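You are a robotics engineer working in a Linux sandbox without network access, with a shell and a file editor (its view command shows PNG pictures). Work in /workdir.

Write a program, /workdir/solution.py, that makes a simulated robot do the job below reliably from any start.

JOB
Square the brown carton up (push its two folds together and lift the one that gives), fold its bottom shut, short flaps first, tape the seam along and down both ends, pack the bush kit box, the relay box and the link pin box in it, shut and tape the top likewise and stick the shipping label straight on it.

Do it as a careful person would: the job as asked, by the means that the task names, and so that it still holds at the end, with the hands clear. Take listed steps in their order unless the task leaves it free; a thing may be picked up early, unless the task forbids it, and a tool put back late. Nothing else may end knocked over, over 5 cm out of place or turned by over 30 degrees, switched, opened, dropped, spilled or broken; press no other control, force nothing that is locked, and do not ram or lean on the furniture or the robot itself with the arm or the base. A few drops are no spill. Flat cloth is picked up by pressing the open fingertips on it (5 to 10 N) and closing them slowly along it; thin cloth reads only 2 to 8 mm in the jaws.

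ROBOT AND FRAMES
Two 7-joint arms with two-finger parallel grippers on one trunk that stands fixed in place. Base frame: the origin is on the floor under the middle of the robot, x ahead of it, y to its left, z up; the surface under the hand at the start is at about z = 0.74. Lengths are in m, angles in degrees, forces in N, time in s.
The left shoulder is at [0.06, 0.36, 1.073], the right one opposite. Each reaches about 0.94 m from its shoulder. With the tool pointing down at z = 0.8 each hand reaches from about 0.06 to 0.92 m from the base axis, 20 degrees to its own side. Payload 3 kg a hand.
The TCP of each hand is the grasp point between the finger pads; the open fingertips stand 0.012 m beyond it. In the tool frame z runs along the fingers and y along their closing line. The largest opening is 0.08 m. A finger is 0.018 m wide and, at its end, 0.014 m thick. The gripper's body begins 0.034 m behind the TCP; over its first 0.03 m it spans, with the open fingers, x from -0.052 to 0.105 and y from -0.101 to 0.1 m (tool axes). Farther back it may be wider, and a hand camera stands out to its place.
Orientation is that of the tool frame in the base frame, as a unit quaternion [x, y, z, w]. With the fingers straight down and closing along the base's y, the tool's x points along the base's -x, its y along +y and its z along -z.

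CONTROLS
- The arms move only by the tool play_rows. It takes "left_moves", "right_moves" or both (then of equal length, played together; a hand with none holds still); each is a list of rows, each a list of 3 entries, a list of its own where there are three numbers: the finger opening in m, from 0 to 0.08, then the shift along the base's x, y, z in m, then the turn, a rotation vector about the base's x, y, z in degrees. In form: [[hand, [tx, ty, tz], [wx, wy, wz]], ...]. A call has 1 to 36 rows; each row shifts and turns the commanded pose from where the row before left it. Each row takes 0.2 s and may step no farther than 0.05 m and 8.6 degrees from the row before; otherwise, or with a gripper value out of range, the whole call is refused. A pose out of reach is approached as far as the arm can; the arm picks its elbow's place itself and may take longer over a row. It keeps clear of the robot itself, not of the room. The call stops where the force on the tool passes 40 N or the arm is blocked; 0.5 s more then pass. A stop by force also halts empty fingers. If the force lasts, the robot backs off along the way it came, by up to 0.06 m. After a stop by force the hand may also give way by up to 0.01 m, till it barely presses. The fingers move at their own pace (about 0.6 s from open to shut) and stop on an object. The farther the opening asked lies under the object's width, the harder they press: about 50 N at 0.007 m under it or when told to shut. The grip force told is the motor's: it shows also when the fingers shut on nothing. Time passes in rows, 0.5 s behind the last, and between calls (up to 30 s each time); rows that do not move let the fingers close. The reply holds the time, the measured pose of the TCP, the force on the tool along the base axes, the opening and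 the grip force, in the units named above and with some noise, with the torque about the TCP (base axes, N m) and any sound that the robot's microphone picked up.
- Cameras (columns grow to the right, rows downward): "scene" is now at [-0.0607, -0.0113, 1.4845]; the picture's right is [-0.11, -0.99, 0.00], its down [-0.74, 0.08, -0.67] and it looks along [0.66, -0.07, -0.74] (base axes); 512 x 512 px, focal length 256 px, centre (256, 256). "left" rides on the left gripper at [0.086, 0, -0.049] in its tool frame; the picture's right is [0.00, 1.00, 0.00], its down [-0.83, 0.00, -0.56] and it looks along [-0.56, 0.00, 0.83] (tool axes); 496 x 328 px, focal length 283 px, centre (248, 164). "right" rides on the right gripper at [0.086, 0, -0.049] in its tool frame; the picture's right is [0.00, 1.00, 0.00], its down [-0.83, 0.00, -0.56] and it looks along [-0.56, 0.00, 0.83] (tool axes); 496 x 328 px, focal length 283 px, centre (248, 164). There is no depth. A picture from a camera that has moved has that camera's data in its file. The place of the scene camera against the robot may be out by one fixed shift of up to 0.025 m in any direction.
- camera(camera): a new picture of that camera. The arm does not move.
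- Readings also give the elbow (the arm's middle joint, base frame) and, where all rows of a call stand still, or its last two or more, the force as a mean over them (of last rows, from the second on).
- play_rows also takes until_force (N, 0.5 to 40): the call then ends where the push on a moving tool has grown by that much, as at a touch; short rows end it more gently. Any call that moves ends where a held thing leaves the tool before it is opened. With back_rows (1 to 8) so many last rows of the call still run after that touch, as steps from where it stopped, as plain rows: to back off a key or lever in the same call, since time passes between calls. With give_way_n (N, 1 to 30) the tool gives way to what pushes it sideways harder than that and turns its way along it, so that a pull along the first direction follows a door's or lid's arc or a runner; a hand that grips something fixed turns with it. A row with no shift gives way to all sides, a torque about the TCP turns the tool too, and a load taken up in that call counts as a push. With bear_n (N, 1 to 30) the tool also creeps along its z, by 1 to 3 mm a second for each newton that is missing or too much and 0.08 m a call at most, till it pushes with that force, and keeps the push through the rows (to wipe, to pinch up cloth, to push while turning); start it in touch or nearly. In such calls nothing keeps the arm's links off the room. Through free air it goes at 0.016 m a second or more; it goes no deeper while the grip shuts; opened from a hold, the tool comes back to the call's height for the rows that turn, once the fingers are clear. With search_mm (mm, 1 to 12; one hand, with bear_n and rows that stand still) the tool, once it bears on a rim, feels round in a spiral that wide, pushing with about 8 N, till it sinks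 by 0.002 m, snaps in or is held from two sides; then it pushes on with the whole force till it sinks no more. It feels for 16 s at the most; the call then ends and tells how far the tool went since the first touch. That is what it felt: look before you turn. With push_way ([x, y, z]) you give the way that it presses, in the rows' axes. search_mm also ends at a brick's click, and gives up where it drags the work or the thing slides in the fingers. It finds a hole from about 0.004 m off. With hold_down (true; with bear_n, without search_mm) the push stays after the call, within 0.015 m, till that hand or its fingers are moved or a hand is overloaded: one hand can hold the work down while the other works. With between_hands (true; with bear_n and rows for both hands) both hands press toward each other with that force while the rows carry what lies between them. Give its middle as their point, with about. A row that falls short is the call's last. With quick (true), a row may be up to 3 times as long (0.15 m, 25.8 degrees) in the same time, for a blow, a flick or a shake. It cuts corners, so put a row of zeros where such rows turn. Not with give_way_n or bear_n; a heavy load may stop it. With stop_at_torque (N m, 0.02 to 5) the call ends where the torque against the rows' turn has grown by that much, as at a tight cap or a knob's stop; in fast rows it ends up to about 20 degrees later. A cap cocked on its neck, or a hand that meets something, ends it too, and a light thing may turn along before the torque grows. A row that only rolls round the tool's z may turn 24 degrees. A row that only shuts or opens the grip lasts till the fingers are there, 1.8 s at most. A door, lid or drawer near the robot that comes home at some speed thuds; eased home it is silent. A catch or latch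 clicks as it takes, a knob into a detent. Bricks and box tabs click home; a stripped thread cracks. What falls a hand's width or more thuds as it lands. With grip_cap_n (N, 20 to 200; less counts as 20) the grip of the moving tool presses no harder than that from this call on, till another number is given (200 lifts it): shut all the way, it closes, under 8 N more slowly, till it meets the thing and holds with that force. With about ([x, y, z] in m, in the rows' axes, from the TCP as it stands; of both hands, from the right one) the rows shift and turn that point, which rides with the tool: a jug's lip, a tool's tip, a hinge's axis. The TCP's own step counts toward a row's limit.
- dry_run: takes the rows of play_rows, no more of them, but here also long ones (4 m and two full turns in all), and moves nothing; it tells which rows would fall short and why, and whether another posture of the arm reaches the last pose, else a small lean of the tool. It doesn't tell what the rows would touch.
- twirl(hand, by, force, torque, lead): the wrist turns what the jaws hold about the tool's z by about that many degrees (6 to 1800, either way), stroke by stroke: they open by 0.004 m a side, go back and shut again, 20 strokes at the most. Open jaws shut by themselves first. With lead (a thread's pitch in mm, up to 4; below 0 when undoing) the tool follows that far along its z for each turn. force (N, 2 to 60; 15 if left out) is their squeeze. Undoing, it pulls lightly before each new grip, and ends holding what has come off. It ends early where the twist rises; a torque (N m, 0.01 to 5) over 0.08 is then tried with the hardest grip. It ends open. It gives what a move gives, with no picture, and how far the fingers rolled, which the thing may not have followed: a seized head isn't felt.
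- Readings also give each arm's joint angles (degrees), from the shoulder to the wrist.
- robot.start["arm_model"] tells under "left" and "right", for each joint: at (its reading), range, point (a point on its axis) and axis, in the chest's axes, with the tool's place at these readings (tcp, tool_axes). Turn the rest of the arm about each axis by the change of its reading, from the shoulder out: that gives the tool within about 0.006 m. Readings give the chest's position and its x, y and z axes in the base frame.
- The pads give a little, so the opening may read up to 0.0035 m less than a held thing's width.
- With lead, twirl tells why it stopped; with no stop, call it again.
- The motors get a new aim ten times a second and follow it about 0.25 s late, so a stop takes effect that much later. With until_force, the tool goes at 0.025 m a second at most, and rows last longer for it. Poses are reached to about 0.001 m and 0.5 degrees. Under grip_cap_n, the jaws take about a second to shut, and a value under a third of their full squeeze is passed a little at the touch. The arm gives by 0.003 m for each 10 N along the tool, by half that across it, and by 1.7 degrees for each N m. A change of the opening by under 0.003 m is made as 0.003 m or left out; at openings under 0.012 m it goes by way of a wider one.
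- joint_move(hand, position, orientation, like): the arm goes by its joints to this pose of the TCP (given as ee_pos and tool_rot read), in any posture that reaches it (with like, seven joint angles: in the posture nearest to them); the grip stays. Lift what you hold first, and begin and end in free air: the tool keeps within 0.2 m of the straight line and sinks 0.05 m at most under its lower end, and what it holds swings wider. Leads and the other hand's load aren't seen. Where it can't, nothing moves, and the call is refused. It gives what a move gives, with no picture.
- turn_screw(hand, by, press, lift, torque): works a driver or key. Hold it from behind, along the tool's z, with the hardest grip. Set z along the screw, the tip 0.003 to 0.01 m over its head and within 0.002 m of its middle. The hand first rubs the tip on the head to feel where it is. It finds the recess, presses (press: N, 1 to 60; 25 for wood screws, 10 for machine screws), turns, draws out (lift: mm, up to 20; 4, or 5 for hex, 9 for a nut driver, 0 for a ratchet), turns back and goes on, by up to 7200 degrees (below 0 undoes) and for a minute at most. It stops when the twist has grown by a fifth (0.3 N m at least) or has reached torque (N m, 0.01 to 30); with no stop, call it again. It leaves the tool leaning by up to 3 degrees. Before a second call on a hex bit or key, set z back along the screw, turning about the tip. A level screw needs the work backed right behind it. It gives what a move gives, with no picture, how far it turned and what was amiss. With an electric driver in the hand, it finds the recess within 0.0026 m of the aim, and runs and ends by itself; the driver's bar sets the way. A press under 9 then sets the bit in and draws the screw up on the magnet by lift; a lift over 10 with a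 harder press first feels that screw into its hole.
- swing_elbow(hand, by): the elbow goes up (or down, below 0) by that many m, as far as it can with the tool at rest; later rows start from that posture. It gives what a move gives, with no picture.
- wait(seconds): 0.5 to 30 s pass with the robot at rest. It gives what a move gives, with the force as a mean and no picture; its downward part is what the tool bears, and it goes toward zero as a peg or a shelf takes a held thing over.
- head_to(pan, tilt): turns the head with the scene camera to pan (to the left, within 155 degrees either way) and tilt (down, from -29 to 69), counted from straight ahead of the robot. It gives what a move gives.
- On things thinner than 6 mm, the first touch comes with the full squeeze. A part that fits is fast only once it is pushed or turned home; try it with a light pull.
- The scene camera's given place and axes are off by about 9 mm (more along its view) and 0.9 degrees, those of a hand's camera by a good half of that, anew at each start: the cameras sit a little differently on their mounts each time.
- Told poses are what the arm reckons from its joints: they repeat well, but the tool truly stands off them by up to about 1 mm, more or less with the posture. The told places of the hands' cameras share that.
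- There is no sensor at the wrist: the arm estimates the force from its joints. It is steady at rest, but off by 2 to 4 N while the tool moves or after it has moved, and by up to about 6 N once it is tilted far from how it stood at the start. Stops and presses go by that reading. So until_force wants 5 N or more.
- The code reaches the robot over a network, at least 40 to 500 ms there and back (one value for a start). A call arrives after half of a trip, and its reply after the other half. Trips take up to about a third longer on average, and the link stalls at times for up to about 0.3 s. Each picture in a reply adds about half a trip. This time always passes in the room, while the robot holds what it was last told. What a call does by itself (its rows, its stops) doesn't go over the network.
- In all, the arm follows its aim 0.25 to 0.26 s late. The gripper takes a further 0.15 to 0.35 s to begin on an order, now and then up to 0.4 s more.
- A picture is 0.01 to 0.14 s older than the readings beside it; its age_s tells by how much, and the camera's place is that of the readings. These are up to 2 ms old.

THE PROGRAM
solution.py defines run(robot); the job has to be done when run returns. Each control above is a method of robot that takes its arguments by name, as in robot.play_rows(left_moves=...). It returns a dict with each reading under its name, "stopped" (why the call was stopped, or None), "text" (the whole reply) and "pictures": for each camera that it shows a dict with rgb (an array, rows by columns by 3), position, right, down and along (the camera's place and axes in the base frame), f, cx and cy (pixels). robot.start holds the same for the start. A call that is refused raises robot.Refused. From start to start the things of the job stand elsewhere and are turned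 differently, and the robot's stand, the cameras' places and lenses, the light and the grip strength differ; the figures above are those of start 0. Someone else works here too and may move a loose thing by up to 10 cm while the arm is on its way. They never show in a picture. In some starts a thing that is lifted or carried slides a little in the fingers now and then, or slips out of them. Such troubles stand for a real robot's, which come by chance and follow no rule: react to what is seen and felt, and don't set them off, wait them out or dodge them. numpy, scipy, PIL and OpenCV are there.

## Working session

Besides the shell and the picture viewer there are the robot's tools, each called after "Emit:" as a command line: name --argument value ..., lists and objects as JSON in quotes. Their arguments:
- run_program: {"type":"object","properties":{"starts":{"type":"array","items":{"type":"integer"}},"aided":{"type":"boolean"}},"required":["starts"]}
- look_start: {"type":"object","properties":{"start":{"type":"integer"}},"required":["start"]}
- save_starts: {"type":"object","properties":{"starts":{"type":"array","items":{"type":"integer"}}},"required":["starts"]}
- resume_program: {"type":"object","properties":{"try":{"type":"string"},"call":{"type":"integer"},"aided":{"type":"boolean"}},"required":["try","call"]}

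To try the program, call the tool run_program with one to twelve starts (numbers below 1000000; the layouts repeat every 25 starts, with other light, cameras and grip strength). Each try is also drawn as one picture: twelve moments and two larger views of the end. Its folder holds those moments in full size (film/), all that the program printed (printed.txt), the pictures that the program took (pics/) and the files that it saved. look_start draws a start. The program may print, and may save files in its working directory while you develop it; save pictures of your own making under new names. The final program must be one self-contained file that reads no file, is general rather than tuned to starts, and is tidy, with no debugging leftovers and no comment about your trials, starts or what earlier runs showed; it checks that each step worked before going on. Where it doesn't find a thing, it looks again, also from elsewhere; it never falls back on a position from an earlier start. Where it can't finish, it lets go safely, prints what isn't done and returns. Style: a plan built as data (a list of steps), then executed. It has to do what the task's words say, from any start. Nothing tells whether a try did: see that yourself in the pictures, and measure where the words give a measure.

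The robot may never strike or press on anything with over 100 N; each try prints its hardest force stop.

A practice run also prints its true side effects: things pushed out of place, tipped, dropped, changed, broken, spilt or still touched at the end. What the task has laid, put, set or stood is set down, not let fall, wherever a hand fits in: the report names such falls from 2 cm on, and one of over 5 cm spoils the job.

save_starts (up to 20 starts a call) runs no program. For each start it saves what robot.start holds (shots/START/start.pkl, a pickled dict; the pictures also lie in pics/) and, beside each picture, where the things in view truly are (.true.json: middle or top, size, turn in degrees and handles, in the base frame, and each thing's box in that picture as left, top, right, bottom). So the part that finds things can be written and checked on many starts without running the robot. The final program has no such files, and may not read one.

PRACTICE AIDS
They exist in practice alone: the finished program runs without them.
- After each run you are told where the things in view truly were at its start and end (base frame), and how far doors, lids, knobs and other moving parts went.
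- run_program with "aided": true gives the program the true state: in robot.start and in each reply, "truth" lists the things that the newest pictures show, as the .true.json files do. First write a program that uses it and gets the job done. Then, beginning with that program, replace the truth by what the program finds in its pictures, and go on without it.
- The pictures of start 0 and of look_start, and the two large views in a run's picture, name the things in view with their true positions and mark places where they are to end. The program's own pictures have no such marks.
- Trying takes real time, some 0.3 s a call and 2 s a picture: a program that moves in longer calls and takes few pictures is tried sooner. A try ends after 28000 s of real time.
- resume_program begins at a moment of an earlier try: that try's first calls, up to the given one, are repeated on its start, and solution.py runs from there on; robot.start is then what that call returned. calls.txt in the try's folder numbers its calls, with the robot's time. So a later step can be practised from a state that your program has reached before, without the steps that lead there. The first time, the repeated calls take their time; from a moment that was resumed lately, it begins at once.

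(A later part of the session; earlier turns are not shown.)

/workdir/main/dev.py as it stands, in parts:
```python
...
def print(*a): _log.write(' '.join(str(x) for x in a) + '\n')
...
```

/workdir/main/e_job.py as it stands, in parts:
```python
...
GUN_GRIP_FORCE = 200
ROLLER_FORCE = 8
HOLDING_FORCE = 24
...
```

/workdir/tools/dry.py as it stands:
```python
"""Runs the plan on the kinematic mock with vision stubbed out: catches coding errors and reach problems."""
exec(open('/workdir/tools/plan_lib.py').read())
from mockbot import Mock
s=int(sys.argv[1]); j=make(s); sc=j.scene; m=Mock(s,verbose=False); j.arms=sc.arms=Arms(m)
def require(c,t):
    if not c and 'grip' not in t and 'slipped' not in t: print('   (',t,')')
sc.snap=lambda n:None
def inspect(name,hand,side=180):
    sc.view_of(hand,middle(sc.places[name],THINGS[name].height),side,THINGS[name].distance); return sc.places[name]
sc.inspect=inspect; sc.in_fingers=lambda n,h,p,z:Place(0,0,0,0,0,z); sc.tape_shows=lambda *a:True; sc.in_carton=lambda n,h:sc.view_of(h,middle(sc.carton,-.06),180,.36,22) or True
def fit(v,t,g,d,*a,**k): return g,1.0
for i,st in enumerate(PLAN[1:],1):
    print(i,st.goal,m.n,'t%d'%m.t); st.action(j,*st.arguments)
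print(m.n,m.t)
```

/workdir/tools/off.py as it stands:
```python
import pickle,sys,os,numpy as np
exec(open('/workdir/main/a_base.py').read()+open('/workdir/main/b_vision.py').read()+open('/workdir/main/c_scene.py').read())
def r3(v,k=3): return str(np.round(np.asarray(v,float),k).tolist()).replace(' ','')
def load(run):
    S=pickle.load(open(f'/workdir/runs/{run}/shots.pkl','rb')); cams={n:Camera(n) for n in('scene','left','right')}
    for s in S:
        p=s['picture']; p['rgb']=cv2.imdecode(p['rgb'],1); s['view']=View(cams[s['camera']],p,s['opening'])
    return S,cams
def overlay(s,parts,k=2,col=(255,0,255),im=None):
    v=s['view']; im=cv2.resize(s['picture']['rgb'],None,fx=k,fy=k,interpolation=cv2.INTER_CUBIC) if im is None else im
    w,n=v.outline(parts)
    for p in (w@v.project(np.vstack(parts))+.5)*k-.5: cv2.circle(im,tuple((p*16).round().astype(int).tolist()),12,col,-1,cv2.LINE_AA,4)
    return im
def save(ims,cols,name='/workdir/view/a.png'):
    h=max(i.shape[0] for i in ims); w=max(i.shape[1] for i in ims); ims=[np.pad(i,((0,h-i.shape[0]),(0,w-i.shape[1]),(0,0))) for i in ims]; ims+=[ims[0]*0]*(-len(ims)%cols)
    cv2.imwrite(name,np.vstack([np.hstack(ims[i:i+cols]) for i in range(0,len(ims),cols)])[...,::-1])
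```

Emit:
resume_program --try "078_start4" --call 210 --aided true

```text
start 4: the program ran to its end; ended at 622 s after 106 calls; force stops 0; side effects: none; picture: runs/082_start4/film.png
truly, at the start (base frame, m): brown carton middle [0.74, 0.127, 0.742], turned -90.0 degrees; bush kit box middle [0.668, -0.238, 0.758], turned -120.0 degrees; brown carton inside top [0.695, 0.127, 0.818], turned -90.0 degrees; relay box middle [0.574, 0.24, 0.758], turned 89.0 degrees; link pin box middle [0.898, 0.127, 0.755], turned 98.0 degrees; shipping label middle [0.8, -0.292, 0.815], turned -70.0 degrees; brown carton right bottom flap middle [0.656, -0.058, 0.744], turned to -0.0 degrees (shut 90.0, open 0.0); label feeder middle [0.824, -0.284, 0.777], turned -70.0 degrees; brown carton back bottom flap middle [0.652, -0.023, 0.751], turned to 0.0 degrees (shut 90.0, open 0.0); brown carton right wall middle [0.741, -0.058, 0.744], turned to 2.0 degrees (shut 90.0, open 0.0); brown carton back wall middle [0.741, -0.022, 0.751], turned to 178.0 degrees (shut 90.0, open 0.0); brown carton left bottom flap middle [0.655, 0.162, 0.748], turned to 0.0 degrees (shut 90.0, open 0.0); brown carton right top flap middle [0.826, -0.057, 0.744], turned to -0.0 degrees (shut 90.0, open 0.0); brown carton front bottom flap middle [0.651, 0.127, 0.742], turned to 0.0 degrees (shut 90.0, open 0.0); brown carton back top flap middle [0.829, -0.022, 0.751], turned to 0.0 degrees (shut 90.0, open 0.0); brown carton left wall middle [0.739, 0.163, 0.748], turned to 2.0 degrees (shut 90.0, open 0.0)
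truly, at the end (base frame, m): brown carton middle [0.623, 0.119, 0.866], turned -155.0 degrees; bush kit box middle [0.662, -0.509, 0.758], turned -90.0 degrees; brown carton inside top [0.655, 0.049, 0.911], turned -155.0 degrees; relay box middle [0.66, 0.583, 0.758], turned 0.0 degrees; link pin box middle [0.745, 0.629, 0.755], turned 89.0 degrees; shipping label middle [0.8, -0.292, 0.815], turned -70.0 degrees; brown carton right bottom flap middle [0.589, 0.019, 0.913], turned to 90.0 degrees (shut 90.0, open 0.0); brown carton right wall middle [0.554, 0.003, 0.866], turned to 90.8 degrees (shut 90.0, open 0.0); brown carton back bottom flap middle [0.673, 0.015, 0.917], turned to 90.3 degrees (shut 90.0, open 0.0); brown carton front bottom flap middle [0.639, 0.084, 0.917], turned to 90.3 degrees (shut 90.0, open 0.0); brown carton back wall middle [0.689, -0.02, 0.866], turned to 89.2 degrees (shut 90.0, open 0.0); brown carton right top flap middle [0.554, 0.003, 0.782], turned to -0.1 degrees (shut 90.0, open 0.0); brown carton left bottom flap middle [0.723, 0.079, 0.913], turned to 90.0 degrees (shut 90.0, open 0.0); brown carton back top flap middle [0.689, -0.02, 0.778], turned to 0.6 degrees (shut 90.0, open 0.0); brown carton front top flap middle [0.623, 0.118, 0.778], turned to 1.1 degrees (shut 90.0, open 0.0); brown carton left wall middle [0.758, 0.096, 0.866], turned to 90.8 degrees (shut 90.0, open 0.0)
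truly, parts that move: brown carton right bottom flap turns from 90 (shut) to 0 (open) degrees: -0 at the start, -0 to 90 on the way, 90 at the end; brown carton back bottom flap turns from 90 (shut) to 0 (open) degrees: 0 at the start, -0.2 to 90.3 on the way, 90.3 at the end; brown carton right wall turns from 90 (shut) to 0 (open) degrees: 2 at the start, 2 to 92.4 on the way, 90.8 at the end; brown carton back wall turns from 90 (shut) to 0 (open) degrees: 178 at the start, 87.6 to 178 on the way, 89.2 at the end; brown carton left bottom flap turns from 90 (shut) to 0 (open) degrees: 0 at the start, 0 to 90 on the way, 90 at the end; brown carton right top flap turns from 90 (shut) to 0 (open) degrees: -0 at the start, -0.1 to -0 on the way, -0.1 at the end; brown carton front bottom flap turns from 90 (shut) to 0 (open) degrees: 0 at the start, 0 to 90.3 on the way, 90.3 at the end; brown carton back top flap turns from 90 (shut) to 0 (open) degrees: 0 at the start, 0 to 3 on the way, 0.6 at the end
```

```bash
cd /workdir && W=170 tools/L 60
```

```text
/workdir/runs/082_start4/
[8] fold the long bottom flaps #210 t421 real 0
   fit carton [0.6575,0.0443] 26.8 z0.917 [4,52,45,83] q0.73 | true [0.659,0.047,0.911] -154 b:45,42,88,88 t:1,0,0,0 w87
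[9] tape the bottom #224 t450 real 28
   fit tape gun [0.781,0.401] -5.8 q0.99 err -1.7 0.3 0.2
       4:7.5/54.6 r [-3,1,20] [0.654,0.049,0.911] -156 b:90,90,90,90 t:1,0,0,0 w87
       6:11.5/54.6 r [-4,0,24] [0.654,0.049,0.911] -156 b:90,90,90,90 t:1,0,0,0 w87
   press r 4:7.5/54.6 6:11.5/54.6 r [-4,0,24] G43
       6:0.4/22.1 r [-3,0,25] [0.655,0.049,0.911] -156 b:90,90,90,90 t:1,0,0,0 w87
       12:2.9/22.1 r [-3,0,25] [0.655,0.049,0.911] -156 b:90,90,90,90 t:1,0,0,0 w87
       18:6.3/22.1 r [-3,0,25] [0.655,0.049,0.911] -156 b:90,90,90,90 t:1,0,0,0 w87
       20:6.5/22.1 r [-2,0,24] [0.655,0.049,0.911] -156 b:90,90,90,90 t:1,0,0,0 w87
       21:7.0/22.1 r [-2,0,24] [0.655,0.049,0.911] -155 b:90,90,90,90 t:1,0,0,0 w87
       22:7.2/22.1 r [-2,0,24] [0.655,0.049,0.911] -155 b:90,90,90,90 t:1,0,0,0 w87
   press l 6:0.4/22.1 12:2.9/22.1 18:6.3/22.1 20:6.5/22.1 21:7.0/22.1 22:7.2/22.1 r [-2,0,24] G43
       3:-0.2/22.1 r [-2,0,24] [0.655,0.049,0.911] -155 b:90,90,90,90 t:1,0,0,0 w87
       6:-0.1/22.1 r [-2,0,24] [0.655,0.049,0.911] -155 b:90,90,90,90 t:1,0,0,0 w87
       10:5.8/22.1 r [-2,0,24] [0.655,0.049,0.911] -155 b:90,90,90,90 t:1,0,0,0 w87
       11:7.7/22.1 r [-2,1,24] [0.655,0.049,0.911] -155 b:90,90,90,90 t:1,0,0,0 w87
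   press l 3:-0.2/22.1 6:-0.1/22.1 10:5.8/22.1 11:7.7/22.1 r [-2,1,24] G42
       3:7.4/60.3 r [-2,1,23] [0.655,0.05,0.911] -155 b:90,90,90,90 t:1,0,0,0 w87
       4:9.6/60.3 r [-1,1,25] [0.655,0.049,0.911] -155 b:90,90,90,90 t:1,0,0,0 w87
   press r 3:7.4/60.3 4:9.6/60.3 r [-1,1,25] G43
       6:0.9/22.1 r [-1,1,24] [0.655,0.049,0.911] -155 b:90,90,90,90 t:1,0,0,0 w87
       12:3.1/22.1 r [-1,1,25] [0.655,0.049,0.911] -155 b:90,90,90,90 t:1,0,0,0 w87
       17:6.5/22.1 r [-1,1,25] [0.655,0.049,0.911] -155 b:90,90,90,90 t:1,0,0,0 w87
       19:6.9/22.1 r [-1,1,25] [0.655,0.049,0.911] -155 b:90,90,90,90 t:1,0,0,0 w87
       20:7.2/22.4 r [-1,1,25] [0.655,0.049,0.911] -155 b:90,90,90,90 t:1,0,0,0 w87
   press l 6:0.9/22.1 12:3.1/22.1 17:6.5/22.1 19:6.9/22.1 20:7.2/22.4 r [-1,1,25] G43
   #290 heard snap
   fit carton [0.6562,0.0495] 25.4 z0.917 [1,115,89,88] q0.69 | true [0.655,0.049,0.911] -155 b:90,90,90,90 t:1,0,0,0 w90
end #316 t621 real 307
```

```bash
cd /workdir && sed -i 's/^ROLLER_FORCE = 8/ROLLER_FORCE = 7/' main/e_job.py && tools/B tries=4 v=21 && python tools/dry.py 0 2>&1 | tail -22 | cut -c1-150
```

```text
20 tape the top 321 t751
   ( the tape gun is not in the fingers )
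373 l m 0 e15 z0.92 [1,82,8,25,91,61,119]  <<<
374 l m 3 e0 z0.92 [0,75,10,37,93,61,116]  <<<
   ( no tape came off the roll )
   ( the tape is not cut )
21 stick the label on 408 t922
419 r m 0 e21 z0.89 [24,39,16,116,39,-25,55]  <<<
420 l m15 e5 z1.01 [20,63,14,21,-1,106,-128] gap 0.019 hand/hand <<<
421 l m 0 e110 z0.85 [24,90,13,6,-2,105,-131] gap -0.078 fore/hand <<<
422 l m 0 e139 z0.80 [24,95,13,6,-2,104,-131] gap -0.099 fore/hand <<<
423 r m 8 e0 z0.89 [24,39,16,116,39,-25,55] gap -0.099 fore/hand <<<
424 r m 2 e0 z0.89 [17,30,23,132,35,-30,60] gap -0.096 fore/hand <<<
425 r m 8 e0 z0.95 [117,14,-82,132,43,3,64] gap -0.037 fore/hand <<<
427 l m 0 e275 z0.74 [28,99,12,6,-1,117,-130]  <<<
428 l m 0 e294 z0.74 [29,99,10,6,2,122,-128]  <<<
429 l m 0 e306 z0.74 [30,99,8,6,4,126,-125]  <<<
430 l m 0 e314 z0.74 [31,99,6,6,7,129,-123]  <<<
431 l m 0 e349 z0.75 [30,99,6,6,8,136,-121]  <<<
432 l m 0 e445 z0.75 [30,94,7,6,10,146,-118]  <<<
22 draw the hands clear 434 t989
436 994.8000000000444
```

Emit:
run_program --starts '[0]' --aided true

```text
start 0: the program ran to its end; ended at 1078 s after 550 calls; force stops 0; side effects: none; picture: runs/083_start0/film.png
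truly, at the start (base frame, m): bush kit box middle [0.807, -0.333, 0.758], turned 5.0 degrees; brown carton inside top [0.671, 0.071, 0.818], turned -97.0 degrees; relay box middle [0.65, 0.245, 0.758], turned -128.0 degrees; link pin box middle [0.824, 0.265, 0.755], turned -10.0 degrees; shipping label middle [0.933, -0.275, 0.815], turned -71.0 degrees; brown carton back bottom flap middle [0.609, -0.072, 0.751], turned to 0.0 degrees (shut 90.0, open 0.0); brown carton back wall middle [0.697, -0.083, 0.751], turned to 178.0 degrees (shut 90.0, open 0.0); brown carton left bottom flap middle [0.635, 0.111, 0.748], turned to 0.0 degrees (shut 90.0, open 0.0); brown carton back top flap middle [0.785, -0.094, 0.751], turned to 0.0 degrees (shut 90.0, open 0.0); brown carton front bottom flap middle [0.627, 0.076, 0.742], turned to 0.0 degrees (shut 90.0, open 0.0); brown carton left wall middle [0.719, 0.101, 0.748], turned to 2.0 degrees (shut 90.0, open 0.0); brown carton left top flap middle [0.804, 0.09, 0.748], turned to 0.0 degrees (shut 90.0, open 0.0); brown carton front top flap middle [0.803, 0.055, 0.742], turned to 0.0 degrees (shut 90.0, open 0.0); label feeder middle [0.958, -0.266, 0.777], turned -71.0 degrees; red tape gun middle [0.818, 0.395, 0.769], turned -4.0 degrees
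truly, at the end (base frame, m): shipping label middle [0.9, -0.286, 0.812], turned -67.0 degrees; brown carton front top flap middle [0.695, 0.007, 0.843], turned to 90.3 degrees (shut 90.0, open 0.0); brown carton right top flap middle [0.611, 0.011, 0.839], turned to 90.0 degrees (shut 90.0, open 0.0); brown carton back top flap middle [0.661, 0.077, 0.843], turned to 90.3 degrees (shut 90.0, open 0.0); brown carton right wall middle [0.577, -0.005, 0.792], turned to 89.2 degrees (shut 90.0, open 0.0); brown carton left top flap middle [0.745, 0.073, 0.839], turned to 90.0 degrees (shut 90.0, open 0.0); brown carton back wall middle [0.645, 0.111, 0.792], turned to 90.8 degrees (shut 90.0, open 0.0); brown carton left wall middle [0.779, 0.09, 0.792], turned to 89.2 degrees (shut 90.0, open 0.0); carton leaflet middle [1.053, 0.04, 0.873], turned -87.0 degrees; label feeder middle [0.958, -0.267, 0.777], turned -71.0 degrees; red tape gun middle [0.818, 0.397, 0.769], turned -3.0 degrees
truly, parts that move: brown carton back bottom flap turns from 90 (shut) to 0 (open) degrees: 0 at the start, -1.5 to 90.3 on the way, 90 at the end; brown carton back wall turns from 90 (shut) to 0 (open) degrees: 178 at the start, 45 to 178 on the way, 90.8 at the end; brown carton left bottom flap turns from 90 (shut) to 0 (open) degrees: 0 at the start, 0 to 94.4 on the way, 89.7 at the end; brown carton back top flap turns from 90 (shut) to 0 (open) degrees: 0 at the start, -45.9 to 90.3 on the way, 90.3 at the end; brown carton front bottom flap turns from 90 (shut) to 0 (open) degrees: 0 at the start, -1.2 to 90.3 on the way, 90 at the end; brown carton left wall turns from 90 (shut) to 0 (open) degrees: 2 at the start, 2 to 135 on the way, 89.2 at the end; brown carton left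 top flap turns from 90 (shut) to 0 (open) degrees: 0 at the start, -0.5 to 93.5 on the way, 90 at the end; brown carton front top flap turns from 90 (shut) to 0 (open) degrees: 0 at the start, -45.9 to 90.3 on the way, 90.3 at the end
```

```bash
cd /workdir && W=150 tools/L 140 | grep -v '^   fit [a-z]* \(box\|kit\|pin\)'
```

```text
/workdir/runs/083_start0/
   held relay box [0.1,0.5,-0.8] [0.0,-2.6] q0.84
   top 0.7814465608804182
   inside 1481
[13] pack the bush kit box #271 t546 real 613
   held bush kit box [0.7,0.6,-3.6] [0.0,-0.7] q0.98
   held bush kit box [-1.0,-0.5,-4.5] [0.0,0.2] q0.98
   top 0.7782608631003274
   inside 1678
[14] pack the link pin box #289 t580 real 649
   held link pin box [0.4,0.8,8.9] [0.0,7.7] q0.80
   held link pin box [0.7,0.7,7.3] [0.0,6.9] q0.80
   top 0.8136048189420932
   inside 1232
[15] raise the top flaps #307 t613 real 682
   fit carton [0.6794,0.0406] 180.3 z0.844 [0,-10,-7,2] q0.87 | true [0.678,0.041,0.748] 0 b:90,90,89,89 t:-9,-10,0,0 w89
[16] turn the carton's ends to the hands #319 t636 real 700
   fit carton [0.6804,0.0404] 90.2 z0.844 [-1,14,-8,2] q0.79 | true [0.68,0.041,0.748] -90 b:90,90,89,89 t:-9,-10,0,0 w89
[17] fold the short top flaps #334 t661 real 727
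   fit carton [0.6864,0.0412] 89.9 z0.844 [-2,37,-8,97] q0.72 | true [0.685,0.042,0.748] -90 b:90,90,89,89 t:-10,34,84,86 w89
[18] turn the carton for taping #352 t712 real 790
   fit carton [0.6797,0.0397] 25.2 z0.844 [0,34,-8,111] q0.74 | true [0.68,0.041,0.748] -155 b:90,90,89,89 t:-9,33,83,86 w89
[19] fold the long top flaps #367 t733 real 811
   fit carton [0.6786,0.0407] 25.5 z0.844 [0,40,38,84] q0.81 | true [0.679,0.042,0.748] -155 b:90,90,89,89 t:37,39,86,86 w89
[20] tape the top #381 t760 real 840
   fit tape gun [0.82,0.395] -2.7 q0.99 err 0.1 -1.1 0.3
   press r 6:9.8/54.8 9:15.4/54.8 10:17.4/54.8 r [-6,0,24] G51
   press l 6:0.0/22.1 12:3.4/22.1 16:5.0/22.1 18:5.1/22.1 20:5.5/22.1 22:6.1/22.1 r [-6,0,24] G50
   #407 heard rip, snap, rip, rip
   press l 3:0.1/22.1 6:0.2/22.1 8:3.4/22.1 10:7.2/22.1 r [-6,1,24] G50
   press r 5:9.9/59.4 6:12.4/59.4 r [-2,-1,24] G50
   press l 6:0.3/22.1 12:3.0/22.1 16:6.1/22.1 r [-2,-1,23] G50
   #425 heard rip, snap, rip
   #426 heard snap
   fit carton [0.6782,0.0415] 25.5 z0.844 [-1,88,88,86] q0.75 | true [0.679,0.042,0.748] -155 b:90,90,89,89 t:90,90,90,90 w89
[21] stick the label on #451 t906 real 1089
   #452 play r [0.498,-0.085,1.055] F[-2,1,-2] g0.080 q[20,-12,11,139,11,35,-22]
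   #453 join r [0.86,-0.276,1.054] F[-1,1,-1] g0.080 q[6,45,0,56,-1,66,7]
   #454 play r [0.86,-0.276,0.958] F[-3,0,-2] g0.080 q[6,48,0,65,-2,54,7]
   fit label [0.932,-0.275] 18.8 q0.99 err -0.8 -0.3 -0.2
   #456 play r [0.86,-0.276,1.053] F[-1,0,-2] g0.080 q[6,45,0,56,-1,66,7]
   #457 join r [0.837,-0.308,1.088] F[-3,2,-2] g0.080 q[21,27,-19,95,51,21,37]
   #458 play r [0.837,-0.307,0.854] F[-3,1,-2] g0.046 q[6,49,4,86,86,6,-6]
   #459 play r [0.884,-0.291,0.829] F[-4,2,-2] g0.030 q[11,60,-4,73,74,10,12]
   #460 play r [0.884,-0.291,0.83] F[-3,3,-2] g0.003 q[11,60,-4,73,74,9,12]
   #461 STOP stopped in row 9 (right hand): the held thing left the tool; the commanded pose is now the [-1,-1,-1] [-2,3,-4]
   #461 play r [0.85,-0.303,0.84] F[-2,3,-4] g0.000 q[6,53,3,82,83,6,-2]
   TROUBLE #461 stopped in row 9 (right hand): the held thing left the tool; the commanded pose is now the measured one @ stick_label:1711,take_label:
Could not stick the label on: stopped in row 9 (right hand): the held thing left the tool; the commanded pose is now the measured one
   #462 play r [0.85,-0.303,0.84] F[-2,4,-3] g0.020 q[6,53,3,82,82,6,-2]
   #463 play r [0.81,-0.317,0.882] F[-5,1,-1] g0.020 q[3,42,6,94,89,5,-9]
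   #464 play r [0.81,-0.317,1.088] F[-3,3,-2] g0.020 q[18,21,-14,102,50,18,35]
   #465 join r [0.52,-0.45,1.12] F[0,2,-1] g0.020 q[-2,-16,-9,128,-2,67,-9]
   #466 join l [0.575,0.189,1.132] F[-2,-1,0] g0.080 q[14,-5,4,116,3,66,-39]
   #467 play l [0.575,0.19,1.133] F[-2,-2,-1] g0.080 q[14,-5,4,116,3,66,-39]
   #469 join r [0.574,-0.106,1.132] F[-1,-1,-1] g0.020 q[17,0,8,110,2,67,-30]
   #470 play r [0.574,-0.107,1.133] F[-2,0,-1] g0.080 q[17,0,8,110,2,67,-30]
   fit carton [0.6782,0.0413] 25.5 z0.844 [0,89,88,87] q0.77 | true [0.679,0.042,0.748] -155 b:90,90,89,89 t:90,90,90,90 w89
[21] stick the label on #471 t935 real 1112
   #472 join l [0.52,0.452,1.12] F[-1,-2,0] g0.080 q[-2,-16,-8,128,-2,67,-9]
   #473 join r [0.86,-0.276,1.053] F[-1,1,-1] g0.080 q[6,46,0,56,-1,66,7]
   #474 play r [0.86,-0.275,0.958] F[-3,1,-2] g0.080 q[6,48,0,65,-1,54,7]
   fit label [0.898,-0.287] 22.5 q0.88 err -1.6 -1.0 -0.5
   #476 play r [0.86,-0.276,1.053] F[-1,0,-2] g0.080 q[6,45,0,56,-1,66,7]
   #477 join r [0.806,-0.324,1.088] F[-2,2,-2] g0.080 q[16,21,-14,102,53,22,28]
   #478 play r [0.806,-0.326,0.854] F[-4,2,-2] g0.030 q[3,44,3,94,94,10,-17]
   #479 play r [0.852,-0.306,0.83] F[-4,2,-2] g0.030 q[7,54,0,81,84,11,-5]
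   #480 play r [0.852,-0.306,0.83] F[-3,2,-2] g0.000 q[7,54,0,81,84,11,-5]
   #481 play r [0.751,-0.346,0.91] F[-4,0,-2] g0.000 q[0,30,5,108,96,11,-20]
   #483 play r [0.668,-0.003,0.963] F[-4,1,-3] g0.000 q[50,29,-12,110,70,-7,35]
   #485 play r [0.656,-0.008,0.872] F[-3,2,-2] g0.000 q[30,38,7,118,26,-22,70]
   REFUSED joint_move it found no way there; nothing moved
   #487 join l [0.716,0.24,1.141] F[-1,1,-1] g0.080 q[8,24,3,74,-1,86,-68]
   REFUSED joint_move it found no way there; nothing moved
   #489 join l [0.744,0.121,1.106] F[-1,1,0] g0.080 q[12,44,12,48,-3,96,-97]
   REFUSED joint_move it found no way there; nothing moved
   TROUBLE #490 the left arm finds no way: it found no way there; nothing moved @ stick_label:1715,reach:340
Could not stick the label on: the left arm finds no way: it found no way there; nothing moved
   #491 play r [0.657,-0.008,0.871] F[-3,2,-2] g0.020 q[30,38,7,118,26,-22,70]
   #492 play r [0.618,-0.026,0.913] F[-1,2,-3] g0.020 q[29,27,8,128,27,-23,70]
   #493 play l [0.744,0.121,1.106] F[-1,1,0] g0.080 q[12,44,12,48,-3,96,-97] r [0.618,-0.026,1.088] F[-3,2,-1] g0.020 q[94,11,-60,128,27,2,76]
   #494 join l [0.52,0.45,1.12] F[0,-1,0] g0.080 q[-3,-16,-7,128,-2,67,-9]
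   #495 join r [0.52,-0.45,1.121] F[-1,1,-1] g0.020 q[-2,-16,-8,128,-2,67,-9]
   #496 join l [0.574,0.189,1.132] F[0,0,0] g0.080 q[13,-5,4,116,3,66,-39]
   #497 play l [0.575,0.19,1.133] F[0,0,0] g0.080 q[13,-5,4,116,3,66,-39]
   #499 join r [0.574,-0.106,1.133] F[-1,0,-1] g0.020 q[17,0,9,110,2,67,-30]
   #500 play r [0.574,-0.107,1.133] F[0,-1,-1] g0.080 q[17,0,9,110,2,66,-30]
   fit carton [0.6782,0.0414] 25.5 z0.844 [0,89,88,86] q0.77 | true [0.679,0.042,0.748] -155 b:90,90,89,89 t:90,90,90,90 w89
[21] stick the label on #501 t988 real 1150
   #502 join l [0.52,0.449,1.12] F[0,0,0] g0.080 q[-3,-16,-7,128,-2,67,-9]
   #503 join r [0.826,-0.287,1.054] F[1,0,-1] g0.080 q[6,36,0,73,-1,60,6]
   #504 play r [0.826,-0.287,0.958] F[-1,2,-1] g0.080 q[6,40,0,80,-1,48,6]
   fit label [0.897,-0.287] 22.3 q0.77 err -2.8 -1.4 -0.7
   #506 play r [0.826,-0.287,1.054] F[-1,0,-1] g0.080 q[6,36,0,73,-1,60,6]
   #507 join r [0.804,-0.326,1.088] F[-1,2,-2] g0.080 q[16,20,-14,103,54,22,28]
   #508 play r [0.805,-0.326,0.853] F[-2,1,-1] g0.030 q[4,44,3,94,95,10,-18]
   #509 play r [0.851,-0.306,0.83] F[-2,2,-2] g0.030 q[8,53,0,82,85,11,-5]
   #510 play r [0.851,-0.306,0.83] F[-2,2,-1] g0.000 q[8,53,0,82,85,11,-5]
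   #511 play r [0.749,-0.347,0.91] F[-2,2,-2] g0.000 q[1,29,4,109,96,12,-20]
   #513 play r [0.668,-0.004,0.963] F[-3,1,-2] g0.000 q[49,29,-10,110,74,-7,30]
   #515 play r [0.656,-0.009,0.872] F[-3,1,-3] g0.000 q[30,38,6,118,25,-23,70]
   REFUSED joint_move it found no way there; nothing moved
   #517 join l [0.714,0.239,1.14] F[-2,-2,-2] g0.080 q[8,24,4,74,-1,86,-68]
   REFUSED joint_move it found no way there; nothing moved
   #519 join l [0.744,0.12,1.106] F[-2,0,-1] g0.080 q[12,44,12,47,-3,96,-97]
   REFUSED joint_move it found no way there; nothing moved
   TROUBLE #520 the left arm finds no way: it found no way there; nothing moved @ stick_label:1715,reach:340
Could not stick the label on: the left arm finds no way: it found no way there; nothing moved
   #521 play r [0.656,-0.009,0.871] F[-1,1,-4] g0.020 q[30,38,6,118,25,-23,70]
   #522 play r [0.618,-0.028,0.914] F[-3,3,-2] g0.020 q[30,27,8,129,27,-23,70]
   #523 play l [0.744,0.12,1.106] F[-1,0,-2] g0.080 q[12,44,12,47,-3,96,-97] r [0.618,-0.027,1.088] F[-5,2,-3] g0.020 q[94,11,-61,128,25,2,77]
   #524 join l [0.52,0.45,1.12] F[0,-2,-1] g0.080 q[-3,-16,-7,128,-2,67,-10]
   #525 join r [0.52,-0.45,1.12] F[-2,0,-1] g0.020 q[-3,-16,-8,128,-2,67,-9]
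   #526 join l [0.574,0.191,1.133] F[-1,-1,-1] g0.080 q[13,-5,4,116,3,66,-39]
   #527 play l [0.574,0.19,1.133] F[-1,0,-1] g0.080 q[13,-5,5,116,3,66,-39]
   #529 join r [0.574,-0.108,1.133] F[-3,1,-2] g0.020 q[16,0,9,110,2,66,-30]
   #530 play r [0.574,-0.107,1.133] F[-3,0,-2] g0.080 q[16,0,9,110,2,66,-30]
   fit carton [0.6781,0.0414] 25.5 z0.844 [0,88,87,86] q0.76 | true [0.679,0.042,0.748] -155 b:90,90,89,89 t:90,90,90,90 w89
[21] stick the label on #531 t1043 real 1189
   #532 join l [0.52,0.45,1.12] F[0,0,-1] g0.080 q[-3,-16,-7,128,-2,67,-10]
   #533 join r [0.825,-0.288,1.054] F[-2,1,-1] g0.080 q[5,35,0,73,-1,60,6]
   #534 play r [0.825,-0.287,0.958] F[-1,2,-1] g0.080 q[6,40,0,80,-2,48,7]
   fit label [0.897,-0.288] 22.3 q0.79 err -3.1 -1.6 -0.7
   #536 play r [0.825,-0.288,1.054] F[-2,2,-1] g0.080 q[6,35,0,74,-1,60,6]
   #537 join r [0.804,-0.326,1.088] F[-4,0,-2] g0.080 q[16,20,-14,103,53,21,28]
   #538 play r [0.804,-0.326,0.853] F[-3,0,-3] g0.030 q[4,44,3,94,96,10,-19]
   #539 play r [0.85,-0.307,0.83] F[-3,1,-2] g0.030 q[8,53,0,82,85,11,-5]
   #540 play r [0.85,-0.306,0.83] F[-3,1,-1] g0.000 q[8,53,0,82,85,11,-5]
   #541 play r [0.749,-0.347,0.909] F[-2,1,-3] g0.000 q[1,29,4,109,96,11,-21]
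   #543 play r [0.668,-0.003,0.963] F[-3,0,-2] g0.000 q[49,29,-10,110,72,-7,33]
   #545 play r [0.657,-0.008,0.871] F[-4,2,-2] g0.000 q[30,38,7,118,26,-22,69]
   REFUSED joint_move it found no way there; nothing moved
   #547 join l [0.714,0.241,1.141] F[-1,-2,0] g0.080 q[7,24,4,75,-1,86,-68]
   REFUSED joint_move it found no way there; nothing moved
   #549 join l [0.743,0.122,1.107] F[-1,0,0] g0.080 q[12,44,12,47,-3,96,-97]
   REFUSED joint_move it found no way there; nothing moved
   TROUBLE #550 the left arm finds no way: it found no way there; nothing moved @ stick_label:1715,reach:340
end #550 t1078 real 1213
```

View /workdir/runs/083_start0/film.png

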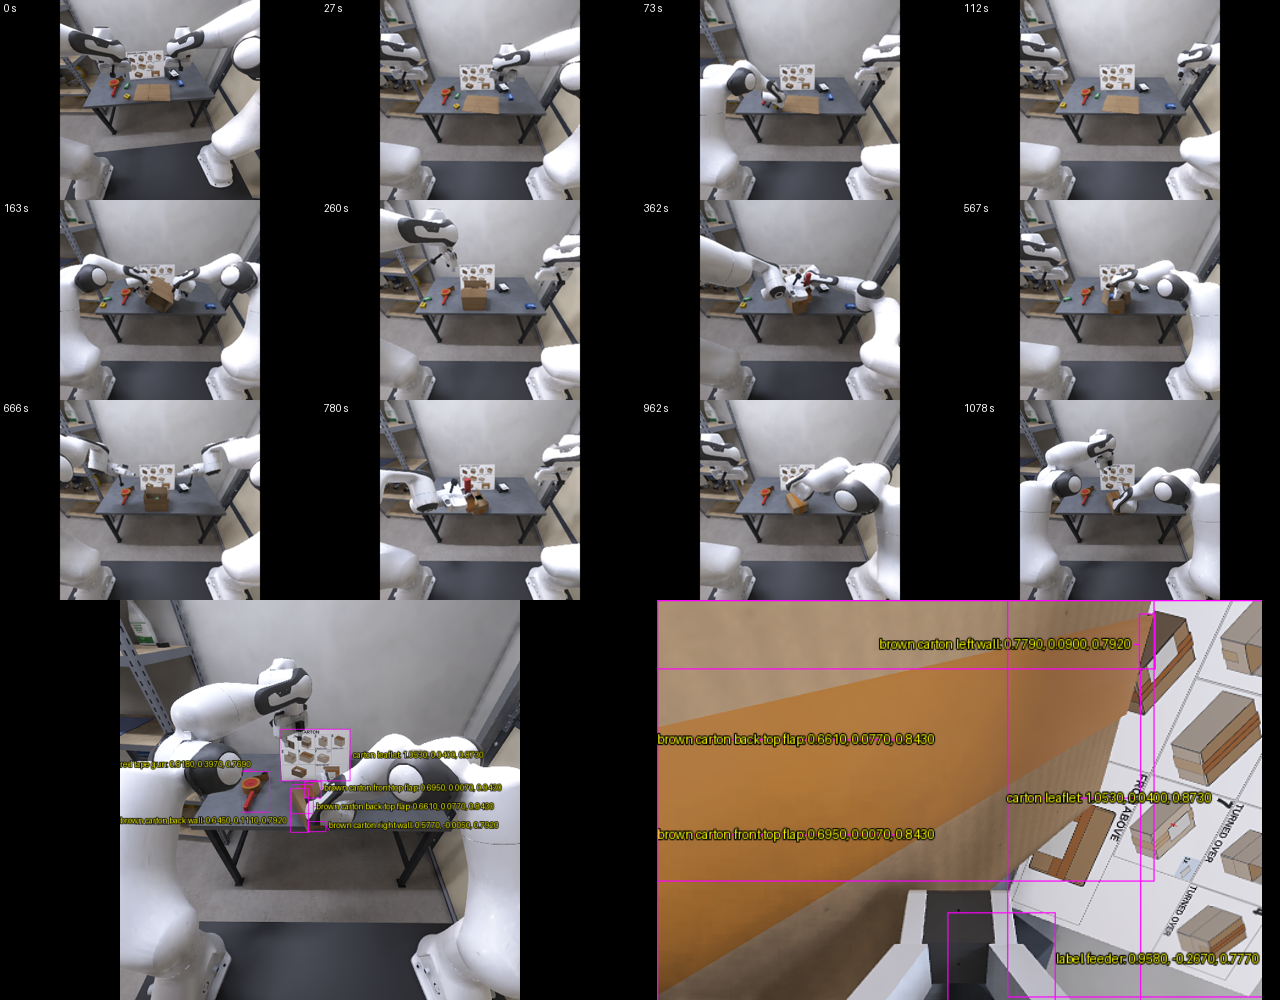

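```bash
cd /workdir && cat tools/unroll.py; ls runs/083_start0/pics | grep -v json | tail -32 | tr '\n' ' '; grep -n 'heard\|press\|^\[' runs/083_start0/log.txt | head -22 | cut -c1-130; ls src x; grep -n -i 'label' NOTES* notes* 2>/dev/null | head
```

```text
import sys; sys.path.insert(0,'/workdir/tools')
from off import *
import pickle,glob
run=sys.argv[1]; d=glob.glob(f'/workdir/runs/{run}*')[0]
st=pickle.load(open(d+'/state%s.pkl'%sys.argv[2],'rb')); c=Carton(*st['carton'])
shots=pickle.load(open(d+'/shots.pkl','rb'))
cams={k:Camera(k) for k in st['cams']}
for k,(m,t) in st['cams'].items(): cams[k].mount,cams[k].table=m,t
rows=[]
sel=[s for s in shots if s['n']<=st['n']][-int(sys.argv[3]):]
for s in sel:
    p=dict(s['picture']); p['rgb']=cv2.imdecode(p['rgb'],1); v=View(cams[s['camera']],p,s['opening'])
    u=np.arange(-0.21,0.21,0.0005); a=np.arange(-0.05,0.05,0.0005)
    U,A=np.meshgrid(u,a); L=HALF_LENGTH
    pts=middle(c,0.00175)+np.clip(U,-L,L)[...,None]*way(c.yaw)+A[...,None]*way(c.yaw+90)-np.maximum(abs(U)-L,0)[...,None]*UP
    px=v.project(pts.reshape(-1,3)).reshape(*U.shape,2)
    im=cv2.remap(np.ascontiguousarray(p['rgb']),np.float32(px),None,cv2.INTER_LINEAR)
    ch=cv2.remap(np.float32(v.chroma),np.float32(px),None,cv2.INTER_LINEAR); o=ch[...,0]-ch[...,2]
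    g=np.uint8(np.clip(o*600,0,255)); im=np.hstack([im,np.dstack([g]*3)])
    for k in (0,1):
        for t in (-L-0.05,-L,L,L+0.05): x=int((t+0.21)/0.0005)+k*len(u); im[:25,x]=(255,0,0)
    rows.append(im)
    mid=o[abs(a)<0.015].mean(0); side=o[abs(a)>0.033].mean(0)
    print(s['n'],s['camera'],'near',np.round((mid-side)[np.searchsorted(u,-L-np.arange(0.005,0.08,0.01))],2),'far',np.round((mid-side)[np.searchsorted(u,L+np.arange(0.005,0.08,0.01))],2),'top %.2f'%(mid-side)[abs(u)<0.1].mean())
cv2.imwrite('/workdir/view/a.png',cv2.resize(np.vstack(rows)[...,::-1],None,fx=0.8,fy=0.8,interpolation=cv2.INTER_AREA))
353_left.png 363_left.png 366_right.png 378_left.png 381_right.png 398_left.png 401_right.png 413_left.png 416_right.png 428_left.png 431_right.png 435_left.png 492_left.png 495_right.png 499_left.png 504_right.png 509_right.png 522_left.png 525_right.png 529_right.png 536_right.png 539_right.png 553_left.png 556_right.png 560_right.png 567_right.png 570_right.png 584_left.png 587_right.png 591_right.png 598_right.png 601_right.png 1:[0] find the things #0 t0 real 0
11:[1] move the boxes out of the way #37 t61 real 48
15:[2] make room round the flat carton #71 t137 real 121
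17:[3] move the boxes that it hemmed in #75 t144 real 127
18:[4] square the carton up #75 t144 real 127
20:[5] turn the carton's ends to the hands #91 t186 real 179
22:[6] fold the short bottom flaps #106 t208 real 200
24:[7] turn the carton for taping #124 t258 real 253
26:[8] fold the long bottom flaps #139 t282 real 274
28:[9] tape the bottom #153 t307 real 299
30:   press r 6:9.7/55.1 8:13.4/55.1 9:13.4/55.1 9:15.4/55.1 r [-6,-1,24] G50
31:   press l 6:1.0/22.1 12:5.1/22.1 14:6.2/22.1 r [-5,0,24] G50
32:   press l 3:-0.3/22.1 6:-0.5/22.1 9:2.3/22.1 11:6.0/22.1 11:7.5/22.1 r [-5,0,24] G50
33:   press r 4:7.3/59.7 6:9.5/59.7 6:11.7/59.7 r [-1,-1,25] G50
34:   press l 6:2.3/22.1 11:7.2/22.1 r [-1,-1,25] G50
35:   #198 heard snap
37:[10] turn the carton over #224 t454 real 516
39:[11] spread the top flaps #243 t494 real 562
41:[12] pack the relay box #253 t511 real 578
47:[13] pack the bush kit box #271 t546 real 613
53:[14] pack the link pin box #289 t580 real 649
60:[15] raise the top flaps #307 t613 real 682
src:
ex1.py
ex10.py
ex11.py
ex12.py
ex13.py
ex14.py
ex15.py
ex16.py
ex17.py
ex18.py
ex19.py
ex2.py
ex20.py
ex21.py
ex22.py
ex23.py
ex24.py
ex25.py
ex26.py
ex27.py
ex28.py
ex29.py
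ex3.py
ex30.py
ex31.py
ex32.py
ex33.py
ex34.py
ex35.py
ex36.py
ex4.py
ex5.py
ex6.py
ex7.py
ex8.py
ex9.py
g1.py
kin.py
lib0.py

x:
cut1.py
cut2.py
t1.py
```

```bash
cd /workdir && python tools/unroll.py 083 10 2 && cp view/a.png view/b.png && python tools/unroll.py 083 21 2 && python - <<'E'
import cv2,numpy as np
a=cv2.imread('/workdir/view/b.png');b=cv2.imread('/workdir/view/a.png')
d='/workdir/runs/083_start0/pics/'
r=[np.hstack([cv2.imread(d+f) for f in fs]) for fs in (('499_left.png','504_right.png','509_right.png'),('529_right.png','536_right.png','560_right.png'))]
r=np.vstack(r); r=cv2.resize(r,(a.shape[1],int(r.shape[0]*a.shape[1]/r.shape[1])))
cv2.imwrite('/workdir/view/a.png',np.vstack([a,b,r]))
E
```

```text
219 left near [0. 0. 0. 0. 0. 0. 0. 0.] far [ 0.26  0.16  0.11  0.05  0.02 -0.   -0.02 -0.05] top 0.11
224 right near [0.25 0.2  0.19 0.19 0.19 0.19 0.01 0.  ] far [0.18 0.14 0.12 0.09 0.06 0.04 0.02 0.01] top 0.16
446 left near [0. 0. 0. 0. 0. 0. 0. 0.] far [ 0.27  0.16  0.11  0.05  0.02 -0.   -0.02 -0.05] top 0.11
451 right near [0.25 0.18 0.18 0.18 0.18 0.17 0.17 0.17] far [0.14 0.14 0.12 0.1  0.06 0.04 0.02 0.01] top 0.16
```

View /workdir/view/a.png

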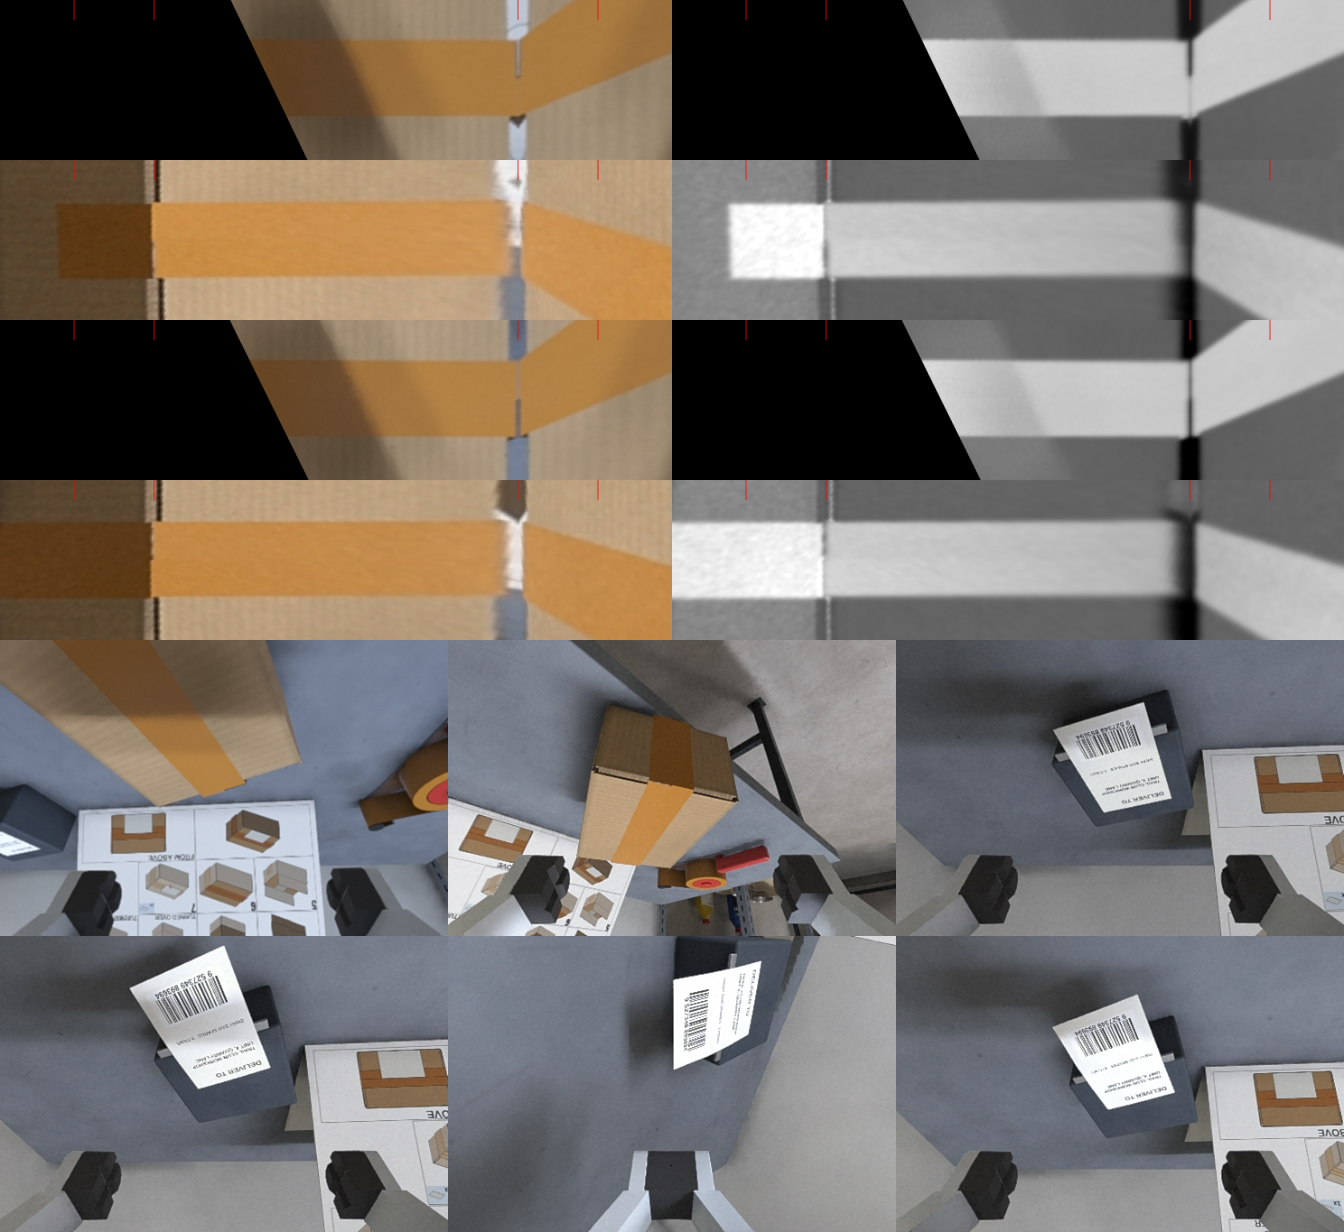

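```bash
cd /workdir && grep -l -i label src/ex*.py; tail -45 src/ex36.py | cut -c1-220; for d in runs/0[345]*; do grep -l -i 'label' $d/log.txt $d/printed.txt 2>/dev/null; done | tr '\n' ' '; python - <<'E'
import json
t=json.load(open('/workdir/shots/0/pics/000_right.true.json'))
t=t['things'] if isinstance(t,dict) else t
for x in t:
    if 'label' in x['name']: print(x)
E
```

```text
src/ex33.py
src/ex34.py
src/ex35.py
def run(robot):
    b=Bot(robot); b.grip={'left':0.06,'right':0.06}
    top=b.last['clock']>200; HL=0.8435 if top else 0.9175; HS=HL-0.004
    KT=(('top flap',) if top else ('bottom flap',))+('left wall','inside')
    home={'left':(A(0.6,0.3,1.08),DOWN),'right':(A(0.6,-0.3,1.08),DOWN)}; HQ=[10,5,4,115,0,60,15]
    C=A(0.68,0.03,0) if top else A(0.692,0.0445,0); seam=0 if top else 94; W=A(0.68,0.04,0)
    for h in home: jgo(b,h,*home[h],HQ)
    if top: off=-dirv(seam)*0.112; R=tool(seam,0,-1)@rot(Z,90)
    else: off=dirv(seam+90)*0.0765; R=tool(seam+90,0,1)@rot(Z,90)
    zt=Z*(HL+0.054)
    b.go('left',(C+off+zt+Z*0.07,R,0.04)); b.go('left',(C+off+zt,None)); b.go('left',(None,None,0.0)); way=[]
    for f in np.linspace(0,1,8)[1:]:
        Q=rot(Z,(25-seam)*f); way.append((C+(W-C)*f+Q@off+zt+Z*0.001,Q@R))
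    b.go('left',*way); status(b,'turned',1); b.go('left',(None,None,0.04)); b.go('left',(b.cmd['left'][0]+Z*0.07,None),(A(0.6,0.25,1.1),None)); b.tr(name='t',keys=KT)
    d=dirv(25); n=dirv(115)
    def flap(hd,half,hz,ang,r,tilt,g,side=1,up=0,out=0):
        m=dirv(hd); t=np.radians(ang); R=tool(hd,tilt,-1); e=m*np.sin(t)+Z*np.cos(t); o=(-m*np.cos(t)+Z*np.sin(t))*side
        tip=W+Z*(hz+up)-m*(half+out)+e*r+o*0.002
        return tip-R[:,2]*0.012+R[:,0]*0.009*np.clip(o@R[:,0]*6,-1,1),R,g
    def pair(tag,hl,half,hz,ang,r,tilt,g,look=False,step=0.01,**kw):
        b.both([flap(hl,half,hz,ang,r,tilt,g,**kw)],[flap(hl+180,half,hz,ang,r,tilt,g,**kw)],step=step); status(b,tag+str(ang))
        if look: b.tr(name=tag+str(ang),keys=KT)
    def enter(hl,half,hz,ang,r,tilt,g,ql,qr,**kw):
        for h,hd,q in(('left',hl,ql),('right',hl+180,qr)): p,R,_=flap(hd,half,hz,ang,r,tilt,g,**kw); jgo(b,h,p,R,q)
    def lift(): b.both([(b.cmd['left'][0]+Z*0.12,None)],[(b.cmd['right'][0]+Z*0.12,None)],step=0.02)
    QL=[-12,16,26,123,60,45,-124]; QR=[20,45,0,70,30,70,-60]
    if not top:
        enter(-65,0.0765,HL,-20,0.058,20,0.06,QL,QR,side=-1,up=0.08)
        pair('s',-65,0.0765,HL,6,0.058,20,0.06,side=-1,up=0.06,step=0.04)
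        for a in(6,-15,-30,-45,-60,-80,-100,-80,-60,-40): pair('s',-65,0.0765,HL,a,0.058,20,0.06,a in(-100,-40),side=-1)
        lift()
    enter(205,0.112,HS,-10,0.06,0,0.04,[-5,62,55,55,-45,85,-120],[-10,30,50,115,-30,45,10],up=0.05)
    for a,r,t in((-10,0.06,0),(0,0.06,0),(20,0.06,4),(40,0.055,8),(60,0.05,10),(80,0.045,10),(92,0.04,10),(100,0.04,10)): pair('f',205,0.112,HS,a,r,t,0.04,a in(40,92,100))
    lift(); b.tr(name='short',keys=KT)
    for h in home: b.go(h,(b.cmd[h][0]+A(-0.03,0.12 if h=='left' else -0.12,0.03),None))
    enter(-65,0.0765,HL,-55,0.06,40,0.08,QL,QR,up=0.1,out=0.025)
    pair('l',-65,0.0765,HL,-55,0.06,40,0.08,out=0.025,step=0.03)
    for a,r,t in((-35,0.06,42),(-15,0.06,45),(5,0.06,50),(25,0.06,55),(42,0.06,55),(55,0.055,55),(72,0.05,55),(93,0.05,55)): pair('l',-65,0.0765,HL,a,r,t,0.08,a in(5,42,93))
    lift(); b.tr(name='long',keys=KT)
runs/049_start0/log.txt runs/050_start0/log.txt runs/054_start0/log.txt runs/054_start2/log.txt runs/057_start4/log.txt runs/058_start4/log.txt {'name': 'shipping label', 'centre': [0.933, -0.275, 0.815], 'size': [0.076, 0.114, 0.0], 'yaw': -71.0, 'tilt': 0, 'foot_top_z': [0.814, 0.816], 'box': [171, 234, 242, 286]}
{'name': 'label feeder', 'centre': [0.958, -0.266, 0.777], 'size': [0.12, 0.118, 0.075], 'yaw': -71.0, 'tilt': 0, 'foot_top_z': [0.74, 0.815], 'box': [169, 211, 259, 295]}
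```

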